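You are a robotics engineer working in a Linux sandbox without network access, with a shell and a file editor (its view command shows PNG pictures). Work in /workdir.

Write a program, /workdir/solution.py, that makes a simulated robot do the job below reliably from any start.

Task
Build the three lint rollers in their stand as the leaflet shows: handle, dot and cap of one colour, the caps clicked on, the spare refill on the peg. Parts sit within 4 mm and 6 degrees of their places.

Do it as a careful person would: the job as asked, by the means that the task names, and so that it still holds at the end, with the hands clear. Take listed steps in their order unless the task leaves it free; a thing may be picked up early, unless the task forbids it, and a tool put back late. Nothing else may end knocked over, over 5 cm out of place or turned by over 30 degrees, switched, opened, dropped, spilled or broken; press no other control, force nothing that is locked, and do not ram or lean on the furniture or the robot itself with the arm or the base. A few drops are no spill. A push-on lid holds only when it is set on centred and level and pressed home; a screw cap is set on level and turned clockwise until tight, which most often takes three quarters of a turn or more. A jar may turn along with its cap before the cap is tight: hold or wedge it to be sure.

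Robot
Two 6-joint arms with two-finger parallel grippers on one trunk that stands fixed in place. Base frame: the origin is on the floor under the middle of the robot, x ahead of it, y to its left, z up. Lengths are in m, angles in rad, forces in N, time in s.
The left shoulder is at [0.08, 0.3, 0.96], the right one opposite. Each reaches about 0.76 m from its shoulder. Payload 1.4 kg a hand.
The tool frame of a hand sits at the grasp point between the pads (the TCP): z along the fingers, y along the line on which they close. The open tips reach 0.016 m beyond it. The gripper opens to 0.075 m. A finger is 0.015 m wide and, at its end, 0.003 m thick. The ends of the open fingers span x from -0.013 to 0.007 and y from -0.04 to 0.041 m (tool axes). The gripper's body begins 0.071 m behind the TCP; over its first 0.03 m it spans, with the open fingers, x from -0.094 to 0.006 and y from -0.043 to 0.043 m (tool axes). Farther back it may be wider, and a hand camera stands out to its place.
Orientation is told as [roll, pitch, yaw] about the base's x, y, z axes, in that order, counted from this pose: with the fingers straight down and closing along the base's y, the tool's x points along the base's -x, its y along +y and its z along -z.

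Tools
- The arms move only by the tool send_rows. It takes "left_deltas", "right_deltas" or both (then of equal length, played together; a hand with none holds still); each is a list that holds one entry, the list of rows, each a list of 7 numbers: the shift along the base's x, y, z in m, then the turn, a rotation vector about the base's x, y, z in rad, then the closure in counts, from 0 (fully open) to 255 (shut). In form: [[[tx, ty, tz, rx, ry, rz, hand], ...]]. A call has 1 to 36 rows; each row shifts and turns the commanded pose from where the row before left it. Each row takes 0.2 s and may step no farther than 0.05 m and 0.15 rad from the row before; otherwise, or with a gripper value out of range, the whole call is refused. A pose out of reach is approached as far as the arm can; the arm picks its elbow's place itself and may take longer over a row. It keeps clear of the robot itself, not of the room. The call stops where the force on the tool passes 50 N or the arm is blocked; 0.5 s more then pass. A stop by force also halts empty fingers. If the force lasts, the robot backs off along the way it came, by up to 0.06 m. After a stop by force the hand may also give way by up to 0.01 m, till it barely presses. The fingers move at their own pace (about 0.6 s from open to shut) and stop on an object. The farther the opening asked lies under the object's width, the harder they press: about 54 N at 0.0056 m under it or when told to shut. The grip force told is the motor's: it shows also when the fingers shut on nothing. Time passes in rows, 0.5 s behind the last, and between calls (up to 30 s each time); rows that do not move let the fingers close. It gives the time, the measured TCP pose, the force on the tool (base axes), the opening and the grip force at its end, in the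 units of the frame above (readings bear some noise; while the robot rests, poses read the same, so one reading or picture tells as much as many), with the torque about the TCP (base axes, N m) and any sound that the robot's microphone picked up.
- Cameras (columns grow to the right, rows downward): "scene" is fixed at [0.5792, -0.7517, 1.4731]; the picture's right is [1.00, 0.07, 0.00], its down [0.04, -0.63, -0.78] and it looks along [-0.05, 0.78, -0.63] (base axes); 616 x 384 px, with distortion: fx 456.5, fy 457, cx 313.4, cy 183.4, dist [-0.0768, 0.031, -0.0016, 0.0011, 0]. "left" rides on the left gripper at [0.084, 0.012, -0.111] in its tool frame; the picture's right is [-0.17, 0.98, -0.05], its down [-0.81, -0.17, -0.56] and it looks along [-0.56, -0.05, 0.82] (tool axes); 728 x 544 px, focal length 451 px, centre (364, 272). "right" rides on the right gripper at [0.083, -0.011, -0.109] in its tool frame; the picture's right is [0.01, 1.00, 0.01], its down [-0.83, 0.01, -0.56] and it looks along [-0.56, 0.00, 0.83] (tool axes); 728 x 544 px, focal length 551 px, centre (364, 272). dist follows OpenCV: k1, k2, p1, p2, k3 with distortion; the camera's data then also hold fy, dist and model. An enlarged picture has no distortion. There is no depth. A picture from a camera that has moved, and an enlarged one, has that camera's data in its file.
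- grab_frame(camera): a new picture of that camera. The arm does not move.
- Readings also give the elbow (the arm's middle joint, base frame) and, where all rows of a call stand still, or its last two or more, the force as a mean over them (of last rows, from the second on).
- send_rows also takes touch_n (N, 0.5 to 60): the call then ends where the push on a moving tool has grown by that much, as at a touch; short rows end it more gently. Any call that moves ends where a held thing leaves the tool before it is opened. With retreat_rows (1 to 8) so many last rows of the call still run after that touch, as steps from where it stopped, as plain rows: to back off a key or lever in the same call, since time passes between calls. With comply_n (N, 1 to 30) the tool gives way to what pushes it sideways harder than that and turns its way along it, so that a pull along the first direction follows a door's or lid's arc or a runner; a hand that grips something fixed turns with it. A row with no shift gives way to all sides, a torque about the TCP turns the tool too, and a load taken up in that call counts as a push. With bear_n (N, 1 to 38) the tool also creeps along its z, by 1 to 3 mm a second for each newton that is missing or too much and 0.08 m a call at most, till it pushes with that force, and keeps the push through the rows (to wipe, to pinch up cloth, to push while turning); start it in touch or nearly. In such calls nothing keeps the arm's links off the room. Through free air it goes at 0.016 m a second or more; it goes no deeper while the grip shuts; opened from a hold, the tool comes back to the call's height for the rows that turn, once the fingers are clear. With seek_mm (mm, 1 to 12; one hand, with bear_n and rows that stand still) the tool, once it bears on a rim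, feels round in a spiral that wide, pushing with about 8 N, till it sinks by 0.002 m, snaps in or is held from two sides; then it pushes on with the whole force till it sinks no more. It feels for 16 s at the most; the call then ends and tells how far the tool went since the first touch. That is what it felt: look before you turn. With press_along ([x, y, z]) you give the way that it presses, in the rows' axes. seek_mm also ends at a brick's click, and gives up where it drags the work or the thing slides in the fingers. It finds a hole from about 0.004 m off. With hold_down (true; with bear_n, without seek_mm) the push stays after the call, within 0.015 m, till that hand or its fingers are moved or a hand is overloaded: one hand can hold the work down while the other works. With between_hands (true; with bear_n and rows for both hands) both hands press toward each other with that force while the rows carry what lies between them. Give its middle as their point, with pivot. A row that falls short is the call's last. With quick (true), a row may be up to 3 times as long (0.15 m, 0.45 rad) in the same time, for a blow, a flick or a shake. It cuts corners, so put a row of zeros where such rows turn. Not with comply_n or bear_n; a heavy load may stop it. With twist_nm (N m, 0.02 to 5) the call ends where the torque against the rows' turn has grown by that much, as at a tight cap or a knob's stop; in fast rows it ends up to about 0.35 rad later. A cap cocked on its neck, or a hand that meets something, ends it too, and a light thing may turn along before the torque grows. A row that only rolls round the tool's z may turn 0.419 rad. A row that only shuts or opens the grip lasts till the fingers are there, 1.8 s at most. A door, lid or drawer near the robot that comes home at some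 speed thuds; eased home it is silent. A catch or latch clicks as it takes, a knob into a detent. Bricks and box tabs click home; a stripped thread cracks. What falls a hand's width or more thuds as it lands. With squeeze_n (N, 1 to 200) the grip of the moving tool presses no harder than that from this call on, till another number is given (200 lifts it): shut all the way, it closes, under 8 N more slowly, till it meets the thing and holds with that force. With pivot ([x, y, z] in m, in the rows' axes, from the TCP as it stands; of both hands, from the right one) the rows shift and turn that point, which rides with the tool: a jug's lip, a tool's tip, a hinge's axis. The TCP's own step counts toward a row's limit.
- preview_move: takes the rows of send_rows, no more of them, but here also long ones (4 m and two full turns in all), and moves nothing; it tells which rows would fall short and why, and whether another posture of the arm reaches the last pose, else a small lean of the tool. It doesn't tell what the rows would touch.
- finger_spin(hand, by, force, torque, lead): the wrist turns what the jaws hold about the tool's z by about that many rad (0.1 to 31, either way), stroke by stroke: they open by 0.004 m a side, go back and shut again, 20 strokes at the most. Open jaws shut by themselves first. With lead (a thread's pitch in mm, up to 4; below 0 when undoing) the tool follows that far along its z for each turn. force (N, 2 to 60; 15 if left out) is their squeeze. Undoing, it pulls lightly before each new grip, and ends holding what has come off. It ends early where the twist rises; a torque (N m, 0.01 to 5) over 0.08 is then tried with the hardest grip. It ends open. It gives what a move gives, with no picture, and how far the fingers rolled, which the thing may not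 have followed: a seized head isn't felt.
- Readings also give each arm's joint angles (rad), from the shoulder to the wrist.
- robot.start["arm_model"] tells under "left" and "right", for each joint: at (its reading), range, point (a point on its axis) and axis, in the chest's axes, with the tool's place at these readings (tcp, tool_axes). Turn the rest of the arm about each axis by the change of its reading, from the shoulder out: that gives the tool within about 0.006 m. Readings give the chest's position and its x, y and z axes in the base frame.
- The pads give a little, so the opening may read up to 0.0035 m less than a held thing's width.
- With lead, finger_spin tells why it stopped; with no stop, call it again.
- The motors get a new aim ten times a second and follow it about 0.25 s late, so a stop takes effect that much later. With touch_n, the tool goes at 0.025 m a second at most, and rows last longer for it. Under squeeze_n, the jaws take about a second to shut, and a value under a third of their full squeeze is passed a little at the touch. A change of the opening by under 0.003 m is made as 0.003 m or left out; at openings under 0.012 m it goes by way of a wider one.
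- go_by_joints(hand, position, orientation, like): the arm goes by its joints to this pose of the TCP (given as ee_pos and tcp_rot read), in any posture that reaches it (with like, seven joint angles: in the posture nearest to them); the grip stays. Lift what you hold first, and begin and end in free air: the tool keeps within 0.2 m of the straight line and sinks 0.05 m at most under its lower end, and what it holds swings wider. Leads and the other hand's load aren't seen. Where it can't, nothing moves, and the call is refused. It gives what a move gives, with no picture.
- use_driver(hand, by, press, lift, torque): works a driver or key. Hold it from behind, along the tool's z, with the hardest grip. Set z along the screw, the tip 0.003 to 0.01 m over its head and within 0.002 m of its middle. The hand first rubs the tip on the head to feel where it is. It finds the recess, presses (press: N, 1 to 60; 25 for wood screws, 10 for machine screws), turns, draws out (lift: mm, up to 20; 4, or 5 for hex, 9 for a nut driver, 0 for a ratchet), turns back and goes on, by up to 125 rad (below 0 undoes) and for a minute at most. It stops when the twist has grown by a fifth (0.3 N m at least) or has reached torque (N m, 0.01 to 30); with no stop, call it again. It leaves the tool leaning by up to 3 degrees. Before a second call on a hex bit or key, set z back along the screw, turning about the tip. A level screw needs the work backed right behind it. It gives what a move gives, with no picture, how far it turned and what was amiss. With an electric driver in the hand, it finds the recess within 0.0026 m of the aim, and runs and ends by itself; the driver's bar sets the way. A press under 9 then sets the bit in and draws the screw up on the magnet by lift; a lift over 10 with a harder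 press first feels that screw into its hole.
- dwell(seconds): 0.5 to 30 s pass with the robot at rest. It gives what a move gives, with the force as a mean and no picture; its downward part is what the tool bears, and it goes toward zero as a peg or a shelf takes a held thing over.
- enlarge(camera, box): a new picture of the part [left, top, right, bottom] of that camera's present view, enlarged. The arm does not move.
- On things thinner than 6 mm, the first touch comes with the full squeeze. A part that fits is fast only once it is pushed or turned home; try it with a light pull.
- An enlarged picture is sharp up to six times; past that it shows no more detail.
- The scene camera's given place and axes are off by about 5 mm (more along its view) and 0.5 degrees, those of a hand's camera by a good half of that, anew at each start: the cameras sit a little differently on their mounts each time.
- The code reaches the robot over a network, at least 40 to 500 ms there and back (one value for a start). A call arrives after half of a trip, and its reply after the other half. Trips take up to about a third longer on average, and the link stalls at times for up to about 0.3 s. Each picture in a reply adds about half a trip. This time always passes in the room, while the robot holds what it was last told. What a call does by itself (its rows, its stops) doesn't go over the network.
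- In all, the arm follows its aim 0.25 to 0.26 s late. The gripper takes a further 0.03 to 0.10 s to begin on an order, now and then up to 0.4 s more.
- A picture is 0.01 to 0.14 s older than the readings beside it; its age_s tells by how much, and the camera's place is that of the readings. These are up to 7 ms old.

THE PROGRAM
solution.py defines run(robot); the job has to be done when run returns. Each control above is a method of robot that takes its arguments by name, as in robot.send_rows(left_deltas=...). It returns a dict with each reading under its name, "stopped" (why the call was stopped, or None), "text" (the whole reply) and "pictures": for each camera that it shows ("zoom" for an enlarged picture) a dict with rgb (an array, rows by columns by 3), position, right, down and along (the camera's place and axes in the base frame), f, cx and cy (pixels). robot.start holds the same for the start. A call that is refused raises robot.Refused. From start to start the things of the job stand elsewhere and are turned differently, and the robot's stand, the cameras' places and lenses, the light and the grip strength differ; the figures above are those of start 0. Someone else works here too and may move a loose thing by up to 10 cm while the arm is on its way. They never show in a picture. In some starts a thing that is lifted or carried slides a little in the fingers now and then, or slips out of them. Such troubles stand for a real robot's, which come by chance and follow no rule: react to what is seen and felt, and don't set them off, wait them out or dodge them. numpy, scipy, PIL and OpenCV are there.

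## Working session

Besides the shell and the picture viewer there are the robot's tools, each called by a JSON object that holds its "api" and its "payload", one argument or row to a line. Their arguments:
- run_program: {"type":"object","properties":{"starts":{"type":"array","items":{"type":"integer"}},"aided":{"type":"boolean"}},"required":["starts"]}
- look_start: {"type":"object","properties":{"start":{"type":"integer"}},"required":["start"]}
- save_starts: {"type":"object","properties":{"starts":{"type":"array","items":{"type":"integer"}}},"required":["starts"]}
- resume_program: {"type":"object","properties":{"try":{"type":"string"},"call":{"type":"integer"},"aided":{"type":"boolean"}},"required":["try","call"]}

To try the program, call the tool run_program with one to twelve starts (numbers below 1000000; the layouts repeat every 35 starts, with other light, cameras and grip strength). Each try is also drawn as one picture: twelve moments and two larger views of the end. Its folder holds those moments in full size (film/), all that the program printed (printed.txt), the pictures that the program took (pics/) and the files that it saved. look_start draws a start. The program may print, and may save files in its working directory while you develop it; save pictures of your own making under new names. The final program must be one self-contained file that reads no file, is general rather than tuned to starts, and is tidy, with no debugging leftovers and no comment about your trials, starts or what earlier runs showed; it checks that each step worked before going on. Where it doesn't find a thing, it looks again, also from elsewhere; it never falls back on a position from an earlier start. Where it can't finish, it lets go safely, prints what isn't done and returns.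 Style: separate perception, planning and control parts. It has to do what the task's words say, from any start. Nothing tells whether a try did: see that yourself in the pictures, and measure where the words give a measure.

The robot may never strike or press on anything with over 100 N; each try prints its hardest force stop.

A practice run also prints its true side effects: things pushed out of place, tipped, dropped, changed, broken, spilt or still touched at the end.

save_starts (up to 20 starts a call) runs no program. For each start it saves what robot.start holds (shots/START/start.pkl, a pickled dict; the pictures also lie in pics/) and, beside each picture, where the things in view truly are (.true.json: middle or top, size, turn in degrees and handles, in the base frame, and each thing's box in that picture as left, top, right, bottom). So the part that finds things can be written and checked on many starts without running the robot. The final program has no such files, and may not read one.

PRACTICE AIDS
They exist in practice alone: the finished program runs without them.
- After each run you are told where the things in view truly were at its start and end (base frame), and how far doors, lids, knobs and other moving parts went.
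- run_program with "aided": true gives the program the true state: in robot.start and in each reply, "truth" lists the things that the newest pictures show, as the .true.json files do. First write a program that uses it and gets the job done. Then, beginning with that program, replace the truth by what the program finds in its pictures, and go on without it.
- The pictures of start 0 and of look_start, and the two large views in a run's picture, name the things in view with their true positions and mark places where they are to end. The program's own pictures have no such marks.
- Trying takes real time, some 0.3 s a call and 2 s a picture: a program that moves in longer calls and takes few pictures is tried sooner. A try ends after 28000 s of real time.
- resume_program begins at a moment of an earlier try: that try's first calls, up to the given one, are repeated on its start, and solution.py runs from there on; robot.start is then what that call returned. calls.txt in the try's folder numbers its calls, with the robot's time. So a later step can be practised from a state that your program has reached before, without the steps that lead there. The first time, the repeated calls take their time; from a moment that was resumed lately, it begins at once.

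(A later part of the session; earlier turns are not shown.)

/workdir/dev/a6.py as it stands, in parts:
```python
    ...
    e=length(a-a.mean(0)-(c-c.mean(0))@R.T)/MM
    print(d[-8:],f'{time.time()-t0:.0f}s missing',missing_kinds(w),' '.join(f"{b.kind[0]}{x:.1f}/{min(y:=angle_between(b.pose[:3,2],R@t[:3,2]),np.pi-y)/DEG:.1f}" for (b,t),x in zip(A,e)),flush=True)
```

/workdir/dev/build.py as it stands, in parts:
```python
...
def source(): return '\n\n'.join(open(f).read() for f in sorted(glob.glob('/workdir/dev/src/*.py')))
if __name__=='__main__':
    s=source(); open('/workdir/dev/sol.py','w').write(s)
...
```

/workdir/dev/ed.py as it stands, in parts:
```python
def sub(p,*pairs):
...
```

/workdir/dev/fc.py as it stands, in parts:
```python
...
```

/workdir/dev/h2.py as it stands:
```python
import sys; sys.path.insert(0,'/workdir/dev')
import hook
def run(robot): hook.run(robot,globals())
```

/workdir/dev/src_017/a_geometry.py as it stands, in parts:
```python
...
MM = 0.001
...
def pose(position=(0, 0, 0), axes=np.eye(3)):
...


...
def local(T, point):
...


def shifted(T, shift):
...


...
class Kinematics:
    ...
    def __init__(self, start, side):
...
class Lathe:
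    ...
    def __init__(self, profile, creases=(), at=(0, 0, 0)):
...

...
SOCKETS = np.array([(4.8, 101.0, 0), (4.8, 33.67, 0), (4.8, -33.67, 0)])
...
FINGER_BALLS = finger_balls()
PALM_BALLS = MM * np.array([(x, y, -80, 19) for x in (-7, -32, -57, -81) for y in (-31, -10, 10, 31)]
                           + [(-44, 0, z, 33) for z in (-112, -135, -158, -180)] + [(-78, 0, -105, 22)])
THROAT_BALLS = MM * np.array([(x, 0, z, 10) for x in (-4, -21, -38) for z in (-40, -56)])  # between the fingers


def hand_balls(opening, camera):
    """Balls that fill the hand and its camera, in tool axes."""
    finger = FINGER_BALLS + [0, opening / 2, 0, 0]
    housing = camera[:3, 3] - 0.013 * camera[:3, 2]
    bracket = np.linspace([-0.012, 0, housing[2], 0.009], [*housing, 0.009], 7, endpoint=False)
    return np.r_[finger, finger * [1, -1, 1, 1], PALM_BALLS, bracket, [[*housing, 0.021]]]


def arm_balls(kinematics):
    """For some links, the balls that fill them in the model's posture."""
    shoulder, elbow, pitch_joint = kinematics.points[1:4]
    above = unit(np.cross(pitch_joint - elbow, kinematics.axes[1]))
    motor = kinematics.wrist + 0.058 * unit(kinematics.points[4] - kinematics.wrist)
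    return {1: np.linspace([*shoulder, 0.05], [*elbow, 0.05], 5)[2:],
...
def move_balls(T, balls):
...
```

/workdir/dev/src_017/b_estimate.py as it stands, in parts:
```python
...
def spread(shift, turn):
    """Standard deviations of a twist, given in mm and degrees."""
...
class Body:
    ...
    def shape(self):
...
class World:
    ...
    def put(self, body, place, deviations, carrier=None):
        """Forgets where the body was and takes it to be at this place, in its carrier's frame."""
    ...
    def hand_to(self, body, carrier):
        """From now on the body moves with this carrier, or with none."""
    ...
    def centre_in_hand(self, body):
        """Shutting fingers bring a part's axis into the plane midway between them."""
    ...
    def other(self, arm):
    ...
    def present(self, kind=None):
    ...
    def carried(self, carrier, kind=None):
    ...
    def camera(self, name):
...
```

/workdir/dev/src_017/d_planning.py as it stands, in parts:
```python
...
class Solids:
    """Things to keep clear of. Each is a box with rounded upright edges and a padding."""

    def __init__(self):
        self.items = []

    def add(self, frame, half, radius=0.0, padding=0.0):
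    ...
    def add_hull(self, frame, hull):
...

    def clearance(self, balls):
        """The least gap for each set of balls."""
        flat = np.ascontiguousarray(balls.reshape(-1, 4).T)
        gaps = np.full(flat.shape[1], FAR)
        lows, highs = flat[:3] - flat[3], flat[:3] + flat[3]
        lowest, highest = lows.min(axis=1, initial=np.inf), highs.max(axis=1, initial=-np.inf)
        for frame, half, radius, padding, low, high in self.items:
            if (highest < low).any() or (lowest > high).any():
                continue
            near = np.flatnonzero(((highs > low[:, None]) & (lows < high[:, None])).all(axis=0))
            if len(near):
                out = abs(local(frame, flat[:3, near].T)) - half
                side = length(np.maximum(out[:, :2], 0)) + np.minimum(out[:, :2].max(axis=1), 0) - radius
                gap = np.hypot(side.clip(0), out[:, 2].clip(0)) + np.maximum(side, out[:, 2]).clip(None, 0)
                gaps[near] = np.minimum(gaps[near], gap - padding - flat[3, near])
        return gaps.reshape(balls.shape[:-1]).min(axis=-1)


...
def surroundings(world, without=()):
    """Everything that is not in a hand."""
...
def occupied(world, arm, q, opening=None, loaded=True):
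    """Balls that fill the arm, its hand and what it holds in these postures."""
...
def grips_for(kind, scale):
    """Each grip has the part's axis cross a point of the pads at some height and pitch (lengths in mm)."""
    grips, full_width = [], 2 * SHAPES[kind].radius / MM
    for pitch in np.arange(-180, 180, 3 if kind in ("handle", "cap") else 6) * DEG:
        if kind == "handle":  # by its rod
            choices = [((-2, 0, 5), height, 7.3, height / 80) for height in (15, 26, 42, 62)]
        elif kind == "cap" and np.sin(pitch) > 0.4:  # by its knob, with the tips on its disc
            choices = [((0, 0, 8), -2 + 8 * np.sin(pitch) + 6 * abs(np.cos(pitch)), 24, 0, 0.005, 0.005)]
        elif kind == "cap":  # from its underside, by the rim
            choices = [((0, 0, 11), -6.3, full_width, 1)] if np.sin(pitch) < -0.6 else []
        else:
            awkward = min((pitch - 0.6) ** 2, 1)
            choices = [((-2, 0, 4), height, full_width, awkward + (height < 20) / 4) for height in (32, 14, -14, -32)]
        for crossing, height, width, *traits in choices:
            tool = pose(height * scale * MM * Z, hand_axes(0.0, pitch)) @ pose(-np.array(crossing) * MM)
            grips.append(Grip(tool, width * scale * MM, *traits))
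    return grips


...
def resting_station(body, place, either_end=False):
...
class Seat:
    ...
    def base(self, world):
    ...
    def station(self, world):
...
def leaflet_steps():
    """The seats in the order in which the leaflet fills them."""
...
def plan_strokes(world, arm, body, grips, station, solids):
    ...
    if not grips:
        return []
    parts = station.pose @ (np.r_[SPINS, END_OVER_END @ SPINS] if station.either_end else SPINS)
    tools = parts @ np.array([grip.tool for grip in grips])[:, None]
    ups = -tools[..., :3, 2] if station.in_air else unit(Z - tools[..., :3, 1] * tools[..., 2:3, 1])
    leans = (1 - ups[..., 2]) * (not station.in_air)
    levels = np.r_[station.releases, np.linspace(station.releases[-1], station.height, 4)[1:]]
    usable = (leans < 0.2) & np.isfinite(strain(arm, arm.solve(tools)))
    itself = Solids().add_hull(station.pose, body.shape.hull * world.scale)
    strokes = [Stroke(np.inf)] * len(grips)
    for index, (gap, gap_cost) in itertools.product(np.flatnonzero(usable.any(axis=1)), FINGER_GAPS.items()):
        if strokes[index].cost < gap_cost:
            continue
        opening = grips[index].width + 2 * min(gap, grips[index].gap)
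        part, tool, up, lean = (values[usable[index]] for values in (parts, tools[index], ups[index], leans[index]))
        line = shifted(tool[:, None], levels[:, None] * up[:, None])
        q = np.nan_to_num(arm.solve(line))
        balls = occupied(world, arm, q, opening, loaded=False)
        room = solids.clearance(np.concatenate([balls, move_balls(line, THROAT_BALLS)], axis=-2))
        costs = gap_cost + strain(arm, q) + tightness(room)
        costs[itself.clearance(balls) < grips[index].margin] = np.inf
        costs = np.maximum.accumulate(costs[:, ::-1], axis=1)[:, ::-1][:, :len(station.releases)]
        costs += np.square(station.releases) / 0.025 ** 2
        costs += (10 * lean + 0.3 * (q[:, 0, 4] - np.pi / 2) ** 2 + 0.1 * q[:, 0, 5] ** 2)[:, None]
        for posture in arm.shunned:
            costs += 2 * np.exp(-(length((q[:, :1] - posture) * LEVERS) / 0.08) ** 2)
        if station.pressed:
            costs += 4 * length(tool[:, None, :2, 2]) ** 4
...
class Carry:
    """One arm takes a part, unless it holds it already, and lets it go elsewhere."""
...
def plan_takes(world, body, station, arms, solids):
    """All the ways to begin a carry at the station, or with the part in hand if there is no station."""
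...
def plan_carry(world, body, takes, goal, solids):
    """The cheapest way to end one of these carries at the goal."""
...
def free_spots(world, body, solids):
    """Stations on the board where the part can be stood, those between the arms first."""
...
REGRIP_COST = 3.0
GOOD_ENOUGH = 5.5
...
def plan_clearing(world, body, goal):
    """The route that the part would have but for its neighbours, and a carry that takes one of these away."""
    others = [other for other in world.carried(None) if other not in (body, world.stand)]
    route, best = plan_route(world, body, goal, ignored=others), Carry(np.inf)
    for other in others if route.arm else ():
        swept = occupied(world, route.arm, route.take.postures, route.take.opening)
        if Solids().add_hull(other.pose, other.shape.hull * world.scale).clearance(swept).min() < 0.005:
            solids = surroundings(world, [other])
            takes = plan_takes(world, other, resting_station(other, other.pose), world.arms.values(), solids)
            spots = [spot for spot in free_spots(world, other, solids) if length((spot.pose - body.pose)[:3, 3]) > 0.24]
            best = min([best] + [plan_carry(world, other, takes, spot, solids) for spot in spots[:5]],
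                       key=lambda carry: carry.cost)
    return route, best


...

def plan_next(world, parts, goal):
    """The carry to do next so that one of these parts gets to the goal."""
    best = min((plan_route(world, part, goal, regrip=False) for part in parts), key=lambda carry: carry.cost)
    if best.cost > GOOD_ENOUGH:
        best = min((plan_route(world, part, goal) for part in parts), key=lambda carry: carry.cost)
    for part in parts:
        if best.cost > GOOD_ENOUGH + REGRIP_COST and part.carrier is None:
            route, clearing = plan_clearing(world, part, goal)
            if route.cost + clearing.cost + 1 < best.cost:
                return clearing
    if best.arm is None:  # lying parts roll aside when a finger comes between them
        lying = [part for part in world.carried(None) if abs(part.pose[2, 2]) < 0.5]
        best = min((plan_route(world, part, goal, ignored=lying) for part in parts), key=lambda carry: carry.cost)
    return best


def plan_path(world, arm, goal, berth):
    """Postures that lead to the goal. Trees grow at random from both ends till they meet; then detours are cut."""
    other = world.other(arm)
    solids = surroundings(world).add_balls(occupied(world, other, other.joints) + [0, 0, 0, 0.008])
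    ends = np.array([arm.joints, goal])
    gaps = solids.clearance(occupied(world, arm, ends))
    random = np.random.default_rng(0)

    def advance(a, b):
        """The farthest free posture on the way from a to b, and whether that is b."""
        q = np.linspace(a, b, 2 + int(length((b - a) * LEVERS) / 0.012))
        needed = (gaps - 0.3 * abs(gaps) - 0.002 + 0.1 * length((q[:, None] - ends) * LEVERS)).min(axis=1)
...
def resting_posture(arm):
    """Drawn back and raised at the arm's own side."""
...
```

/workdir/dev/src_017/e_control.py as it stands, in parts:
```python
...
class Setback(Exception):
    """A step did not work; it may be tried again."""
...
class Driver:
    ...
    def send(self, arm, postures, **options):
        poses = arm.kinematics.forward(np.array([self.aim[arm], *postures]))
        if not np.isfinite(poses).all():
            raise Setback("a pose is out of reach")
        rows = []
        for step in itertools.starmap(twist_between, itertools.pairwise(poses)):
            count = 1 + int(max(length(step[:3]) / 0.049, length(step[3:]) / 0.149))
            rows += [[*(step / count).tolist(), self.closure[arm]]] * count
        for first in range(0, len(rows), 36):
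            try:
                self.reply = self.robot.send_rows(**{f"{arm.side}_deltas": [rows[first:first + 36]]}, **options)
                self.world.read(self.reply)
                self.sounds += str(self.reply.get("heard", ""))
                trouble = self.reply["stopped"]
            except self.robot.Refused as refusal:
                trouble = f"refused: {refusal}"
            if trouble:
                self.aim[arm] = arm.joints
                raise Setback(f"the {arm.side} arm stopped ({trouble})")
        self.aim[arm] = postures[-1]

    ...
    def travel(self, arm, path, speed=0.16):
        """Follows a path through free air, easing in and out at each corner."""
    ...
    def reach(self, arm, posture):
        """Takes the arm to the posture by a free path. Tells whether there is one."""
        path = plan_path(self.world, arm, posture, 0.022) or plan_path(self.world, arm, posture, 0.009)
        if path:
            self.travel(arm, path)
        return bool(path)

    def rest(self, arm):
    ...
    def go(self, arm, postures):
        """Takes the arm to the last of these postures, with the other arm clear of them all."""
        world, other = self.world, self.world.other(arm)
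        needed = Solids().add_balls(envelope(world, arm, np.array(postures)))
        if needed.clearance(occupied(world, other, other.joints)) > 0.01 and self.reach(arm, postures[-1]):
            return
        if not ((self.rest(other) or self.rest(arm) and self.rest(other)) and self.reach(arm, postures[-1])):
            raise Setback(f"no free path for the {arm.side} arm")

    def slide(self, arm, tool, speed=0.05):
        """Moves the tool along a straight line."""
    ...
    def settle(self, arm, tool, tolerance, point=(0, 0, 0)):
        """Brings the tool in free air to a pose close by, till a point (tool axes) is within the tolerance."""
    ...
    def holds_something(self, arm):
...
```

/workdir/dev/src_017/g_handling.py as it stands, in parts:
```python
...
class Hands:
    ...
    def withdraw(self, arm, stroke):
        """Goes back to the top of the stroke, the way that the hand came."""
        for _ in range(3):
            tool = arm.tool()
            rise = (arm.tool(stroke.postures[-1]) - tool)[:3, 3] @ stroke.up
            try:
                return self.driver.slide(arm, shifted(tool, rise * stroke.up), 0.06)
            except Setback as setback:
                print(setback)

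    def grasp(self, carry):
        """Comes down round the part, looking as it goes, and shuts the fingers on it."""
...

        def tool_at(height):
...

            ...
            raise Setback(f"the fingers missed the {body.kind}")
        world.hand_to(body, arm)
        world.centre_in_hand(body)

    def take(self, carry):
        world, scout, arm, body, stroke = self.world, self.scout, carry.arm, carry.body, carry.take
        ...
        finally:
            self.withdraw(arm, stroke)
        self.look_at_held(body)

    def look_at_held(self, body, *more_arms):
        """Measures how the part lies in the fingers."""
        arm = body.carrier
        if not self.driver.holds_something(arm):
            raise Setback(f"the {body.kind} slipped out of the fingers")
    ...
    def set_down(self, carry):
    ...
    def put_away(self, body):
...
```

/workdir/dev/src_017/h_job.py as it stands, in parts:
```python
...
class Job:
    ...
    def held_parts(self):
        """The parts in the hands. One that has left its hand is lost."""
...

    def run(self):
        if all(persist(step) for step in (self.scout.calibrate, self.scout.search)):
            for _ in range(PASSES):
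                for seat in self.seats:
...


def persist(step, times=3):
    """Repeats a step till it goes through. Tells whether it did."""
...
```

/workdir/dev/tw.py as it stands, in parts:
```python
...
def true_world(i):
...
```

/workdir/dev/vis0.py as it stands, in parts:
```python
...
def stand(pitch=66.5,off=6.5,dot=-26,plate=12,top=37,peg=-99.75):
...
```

```bash
cd /workdir/dev && export OMP_NUM_THREADS=1 OPENBLAS_NUM_THREADS=1 && python3 - <<'E'
from ed import *
sub('a_geometry.py',
('''THROAT_BALLS = MM * np.array([(x, 0, z, 10) for x in (-4, -21, -38) for z in (-40, -56)])  # between the fingers


def hand_balls(opening, camera):
    """Balls that fill the hand and its camera, in tool axes."""
    finger = FINGER_BALLS + [0, opening / 2, 0, 0]
    housing = camera[:3, 3] - 0.013 * camera[:3, 2]
    bracket = np.linspace([-0.012, 0, housing[2], 0.009], [*housing, 0.009], 7, endpoint=False)
    return np.r_[finger, finger * [1, -1, 1, 1], PALM_BALLS, bracket, [[*housing, 0.021]]]
''','''THROAT_BALLS = MM * np.array([(x, 0, z, 10) for x in (-4, -21, -38) for z in (-40, -56)])  # between the fingers
CAMERA_BALLS = MM * np.array(list(itertools.product((-7, 7), (-7, 7), (-20, -6), [9.5])))  # in the camera's axes


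def jaw_balls(opening):
    finger = FINGER_BALLS + [0, opening / 2, 0, 0]
    return np.r_[finger, finger * [1, -1, 1, 1]]


def hand_balls(opening, camera):
    """Balls that fill the hand and its camera, in tool axes."""
    housing = move_balls(camera, CAMERA_BALLS)
    middle = housing.mean(axis=0)
    bracket = np.linspace([-0.012, 0, *middle[2:]], middle, 7, endpoint=False)
    return np.r_[jaw_balls(opening), PALM_BALLS, bracket, housing]
'''))
sub('d_planning.py',
('''        room = solids.clearance(np.concatenate([balls, move_balls(line, THROAT_BALLS)], axis=-2))
''','''        pinch = move_balls(line, np.r_[jaw_balls(grips[index].width - 0.004), THROAT_BALLS])
        room = np.minimum(solids.clearance(balls), neighbours.clearance(pinch) - 0.002)
'''),
('''    itself = Solids().add_hull(station.pose, body.shape.hull * world.scale)
''','''    itself, neighbours = Solids().add_hull(station.pose, body.shape.hull * world.scale), solids.round_ones()
'''),
('''    def clearance(self, balls):
''','''    def round_ones(self):
        return Solids(item for item in self.items if item[2] > 0)

    def clearance(self, balls):
'''),
('''    def __init__(self):
        self.items = []
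''','''    def __init__(self, items=()):
        self.items = list(items)
'''),
('''        elif kind == "cap" and np.sin(pitch) > 0.4:  # by its knob, with the tips on its disc
            choices = [((0, 0, 8), -2 + 8 * np.sin(pitch) + 6 * abs(np.cos(pitch)), 24, 0, 0.005, 0.005)]
''','''        elif kind == "cap" and np.sin(pitch) > 0.33:  # by its knob, with the tips on its disc
            choices = [((0, 0, 16 - tip), tip * np.sin(pitch) + 6 * abs(np.cos(pitch)) - 2, 24, cost, 0.005, 0.005)
                       for tip, cost in ((8, 0), (5, 2))]
'''),
('''other.joints) + [0, 0, 0, 0.008])''','''other.joints) + [0, 0, 0, 0.014])'''),
('''def plan_next(world, parts, goal):''','''def plan_fetching(world, body):
    """A carry that brings the part forward, if it would be hard to take once the rollers stand."""
    solids, source = surroundings(world, [body]), resting_station(body, body.pose)
    rollers = np.array([(x, y, 0, 222, 23) for x, y, _ in SOCKETS]) * MM * world.scale
    now, later = (plan_takes(world, body, source, world.arms.values(), each)
                  for each in (solids, Solids(solids.items).add_hull(world.stand.pose, rollers)))
    worthwhile = [take for take in now if all(take.cost + REGRIP_COST < other.cost for other in later)]
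    spots = itertools.islice(free_spots(world, body, solids), 10)
    carries = [plan_carry(world, body, worthwhile, spot, solids) for spot in spots
               if local(world.board, spot.pose[:3, 3])[0] < -0.05]
    return min(carries, key=lambda carry: carry.cost, default=Carry(np.inf))


def plan_next(world, parts, goal):'''))
sub('e_control.py',
('''                trouble = self.reply["stopped"]
''','''                shortfalls = (text for name, text in self.reply.items() if "out of reach" in name)
                trouble = self.reply["stopped"] or next(shortfalls, None)
'''),
('''        """Takes the arm to the posture by a free path. Tells whether there is one."""
        path = plan_path(self.world, arm, posture, 0.022) or plan_path(self.world, arm, posture, 0.009)
        if path:
            self.travel(arm, path)
        return bool(path)
''','''        """Takes the arm to the posture by a free path. Tells whether it got there."""
        path = plan_path(self.world, arm, posture, 0.022) or plan_path(self.world, arm, posture, 0.009)
        try:
            if path:
                self.travel(arm, path)
            return bool(path)
        except Setback as setback:
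            if self.world.carried(arm) and not self.holds_something(arm):
                raise
            print(setback)
            return False
'''),
('''other.joints)) > 0.01 and''','''other.joints)) > 0.028 and'''))
sub('g_handling.py',
('''            try:
                return self.driver.slide(arm, shifted(tool, rise * stroke.up), 0.06)
''','''            try:
                self.driver.slide(arm, shifted(tool, rise * stroke.up), 0.06)
                return self.driver.settle(arm, shifted(tool, rise * stroke.up), 0.011)
'''),
('''            self.withdraw(arm, stroke)
        self.look_at_held(body)

    def look_at_held''','''            self.withdraw(arm, stroke)
        self.look_at_held(body)
        if body.misses > 1:  # something else may have come up with it
            self.set_down(replace(carry, put=stroke))
            raise Setback(f"the {body.kind} was not seen in the hand")

    def look_at_held'''),
('''        world.hand_to(body, arm)
        world.centre_in_hand(body)
''','''        world.hand_to(body, arm)
        world.centre_in_hand(body)
        body.misses = 0
'''))
sub('h_job.py',
('''    def run(self):
        if all(persist(step) for step in (self.scout.calibrate, self.scout.search)):
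''','''    def fetch_early(self):
        """Brings forward the parts that lie where the rollers would be in the way."""
        for body in self.held_parts():
            self.hands.put_away(body)
        for body in self.world.carried(None):
            carry = plan_fetching(self.world, body) if body.kind not in ("stand", "handle") else Carry(np.inf)
            if carry.arm:
                self.hands.take(carry)
                self.hands.set_down(carry)

    def run(self):
        if all(persist(step) for step in (self.scout.calibrate, self.scout.search)):
            persist(self.fetch_early)
'''))
E
python3 build.py h2.py 2>&1 | tail -2; cat > feas.py <<'E'
"""plans a whole job in truth worlds"""
from tw import *
import time
def pit(T): return np.degrees(np.arctan2(-T[2,2],-T[2,0]))
def desc(c,g): return f"{c.body.kind[0]}{c.arm.side[0].upper()}{pit(c.put.part@c.grip.tool):.0f}/{c.take.cost+c.grip.cost:.1f}+{c.put.cost:.1f}"+('' if c.put.station is g else 'AIR' if c.put.station.in_air else 'TAB')
def job(w,show=3.):
    out=[]
    for a in w.arms.values(): a.joints=resting_posture(a)
    for b in w.carried(None):
        if b.kind not in('stand','handle'):
            c=plan_fetching(w,b)
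            if c.arm: out.append('FETCH'+desc(c,None)); w.put(b,c.put.part,spread(1,1))
    for seat in leaflet_steps():
        col=('orange','teal','blue')[seat.dot] if seat.dot is not None else None
        for _ in range(5):
            P=[b for b in w.present(seat.kind) if b.carrier is None and b.colour==col]; g=seat.station(w); c=plan_next(w,P,g)
            if not c.arm: out.append(seat.kind+'NONE'); b=P[0]; break
            b=c.body
            if c.put.station is not g or max(c.take.cost+c.grip.cost,c.put.cost)>show: out.append(desc(c,g))
            if c.put.station is g or c.put.station.in_air: break
            w.put(b,c.put.part,spread(1,1))
        else: out.append('LOOP'); b=P[0]
        w.put(b,pose(seat.middle*MM*w.scale),spread(1,1),seat.base(w)); seat.part=b
    return out
if __name__=='__main__':
  for i in map(int,sys.argv[1:]):
    t0=time.time(); out=job(true_world(i)); print(i,f'{time.time()-t0:.0f}s',' '.join(out),flush=True)
E
nproc; for g in "0 1 2 3 4" "5 6 7 8 9" "10 11 12 13 14" "15 16 17 18 19"; do python3 feas.py $g > /tmp/f_${g%% *}.txt 2>&1 & done; wait; cat /tmp/f_0.txt /tmp/f_5.txt /tmp/f_10.txt /tmp/f_15.txt; python3 fc.py | tail -n +5 | head -8
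```

```text
1
Still running in the background as job /tmp/bash_jobs.1000/c1fd5c1ede30 (pid 5974).
```

```bash
cat /tmp/bash_jobs.1000/c1fd5c1ede30/stdout /tmp/bash_jobs.1000/c1fd5c1ede30/stderr
```

```text
1
0 89s rL18/0.3+3.3 rR24/0.1+3.4 rR30/0.4+3.4
1 99s hL-12/3.4+0.9 rR30/0.1+3.3 rR36/0.4+3.3 rR36/0.2+3.3
2 117s rR36/0.2+3.3 rR36/0.1+3.3 rR48/0.4+3.3
3 363s hL14/0.3+0.2AIR hL14/0.3+0.2AIR hL14/0.3+0.2AIR dR48/0.1+0.1TAB dR48/1.1+0.1TAB rL24/0.1+3.3 rL18/0.2+3.3 rR18/0.2+3.4 cR36/6.8+0.8TAB cL42/0.7+3.2
4 45s dR48/6.9+0.3 rR30/0.2+3.3 rR36/0.3+3.3 rL18/0.4+3.5
5 103s rR30/0.1+3.3 rR36/0.1+3.3 rR54/0.5+3.6
6 118s rL24/0.1+3.3 rR24/0.1+3.3 rR36/0.2+3.3
7 91s rR24/0.4+3.4 rR24/0.2+3.3 rR36/0.2+3.4
8 131s rL30/0.1+3.4 rR42/0.1+3.4 rL18/0.2+3.3 cR39/1.1+3.0
9 106s rR42/0.2+0.1TAB dR138/3.2+3.2 rR24/0.1+3.3 rR30/0.2+3.3 rR42/0.7+3.4
10 219s hL-4/0.4+0.3AIR rR24/0.2+3.4 rR30/0.1+3.4 rR30/0.4+3.3 cR24/2.3+4.2
11 134s rR30/0.1+3.3 rR42/0.3+3.4 rR42/0.1+3.3
12 99s FETCHcR45/0.7+0.7TAB rR24/0.3+3.3 rR30/0.2+3.3 rR36/0.2+3.4
13 123s rL24/0.1+3.3 rR30/0.1+3.3 rR30/0.2+3.3 cR51/0.5+1.0TAB
14 67s rR36/0.2+3.3 rR42/0.4+3.3 rL18/0.4+3.3 cR39/0.8+3.1
15 106s rL24/0.2+3.3 rR30/0.6+3.4 rR30/0.4+3.3 cR51/0.9+0.8TAB
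16 145s hL14/0.4+0.2AIR hL-18/3.1+1.6 rR30/0.2+3.5 rR36/0.2+3.4 rR36/0.2+3.3 cL42/0.7+3.2
17 143s dR138/11.8+3.2 rR24/0.3+3.3 rR36/0.4+3.4 rR36/0.7+3.3
18 122s rR24/0.1+3.3 rL24/0.1+3.3 rR48/0.6+3.3
19 79s rR30/0.1+3.4 rR36/0.1+3.4 rR42/0.3+3.4
21 n 8 true pitch 34.0 q [ 0.15  1.29  0.89  0.05  1.51 -0.06] strain [0.7 0.5 0.5 0.6 0.8 1.9 inf 1.2] clear [-23. -15. -14.  -9. -12. -15. -52. -32.]
21 n 8 true pitch 34.0 q [ 0.15  1.28  0.92  0.04  1.51 -0.06] strain [0.6 0.4 0.4 0.5 0.7 1.5 inf 1. ] clear [-25. -15. -14.  -9. -11. -15. -50. -35.]
24 n 7 true pitch 37.0 q [ 0.15  1.33  0.77  0.19  1.51 -0.06] strain [1.4 0.9 0.9 1.1 1.8 inf inf] clear [-16. -11.  -9.  -3.  -3.  -6. -32.]
24 n 7 true pitch 37.0 q [ 0.15  1.31  0.8   0.17  1.51 -0.06] strain [1.1 0.8 0.7 0.9 1.4 inf 2.5] clear [-18.  -9.  -8.  -2.  -3.  -6. -32.]
27 n 5 true pitch 40.0 q [ 0.15  1.4   0.59  0.35  1.51 -0.07] strain [inf 2.5 2.2 inf inf] clear [-11. -12.  -2.   0.   5.]
27 n 5 true pitch 40.0 q [ 0.15  1.37  0.65  0.32  1.51 -0.07] strain [inf 1.8 1.6 2.2 inf] clear [-11. -10.  -1.   2.   6.]
30 unreach
30 n 1 true pitch 43.0 q [ 0.15  1.52  0.3   0.57  1.51 -0.07] strain [inf] clear [-0.]
```

```bash
cd /workdir/dev && export OMP_NUM_THREADS=1 OPENBLAS_NUM_THREADS=1 && python3 - <<'E'
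from ed import *
sub('d_planning.py',
('''        swept = occupied(world, route.arm, route.take.postures, route.take.opening)
        if Solids().add_hull(other.pose, other.shape.hull * world.scale).clearance(swept).min() < 0.005:
''','''        swept = np.array([occupied(world, route.arm, route.take.postures, opening)
                          for opening in (route.take.opening, route.grip.width)])
        if Solids().add_hull(other.pose, other.shape.hull * world.scale).clearance(swept).min() < 0.007:
'''),
('''        if best.cost > GOOD_ENOUGH + REGRIP_COST and part.carrier is None:
            route, clearing = plan_clearing(world, part, goal)
            if route.cost + clearing.cost + 1 < best.cost:
''','''        if part.carrier is None and (best.arm is None or best.take.cost > REGRIP_COST):
            route, clearing = plan_clearing(world, part, goal)
            if route.cost + clearing.cost + REGRIP_COST / 2 < best.cost:
'''))
E
python3 build.py h2.py 2>&1 | tail -2; python3 feas.py 4 17 9 1
```

```text
4 47s rR42/0.2+0.1TAB rR24/0.1+3.3 rR36/0.3+3.3 rL18/0.4+3.5
17 54s dR138/11.8+3.2 rR24/0.3+3.3 rR36/0.4+3.4 rR36/0.7+3.3
9 42s rR42/0.2+0.1TAB dR138/3.2+3.2 rR24/0.1+3.3 rR30/0.2+3.3 rR42/0.7+3.4
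1 42s hL-12/3.4+0.9 rR30/0.1+3.3 rR36/0.4+3.3 rR36/0.2+3.3
```

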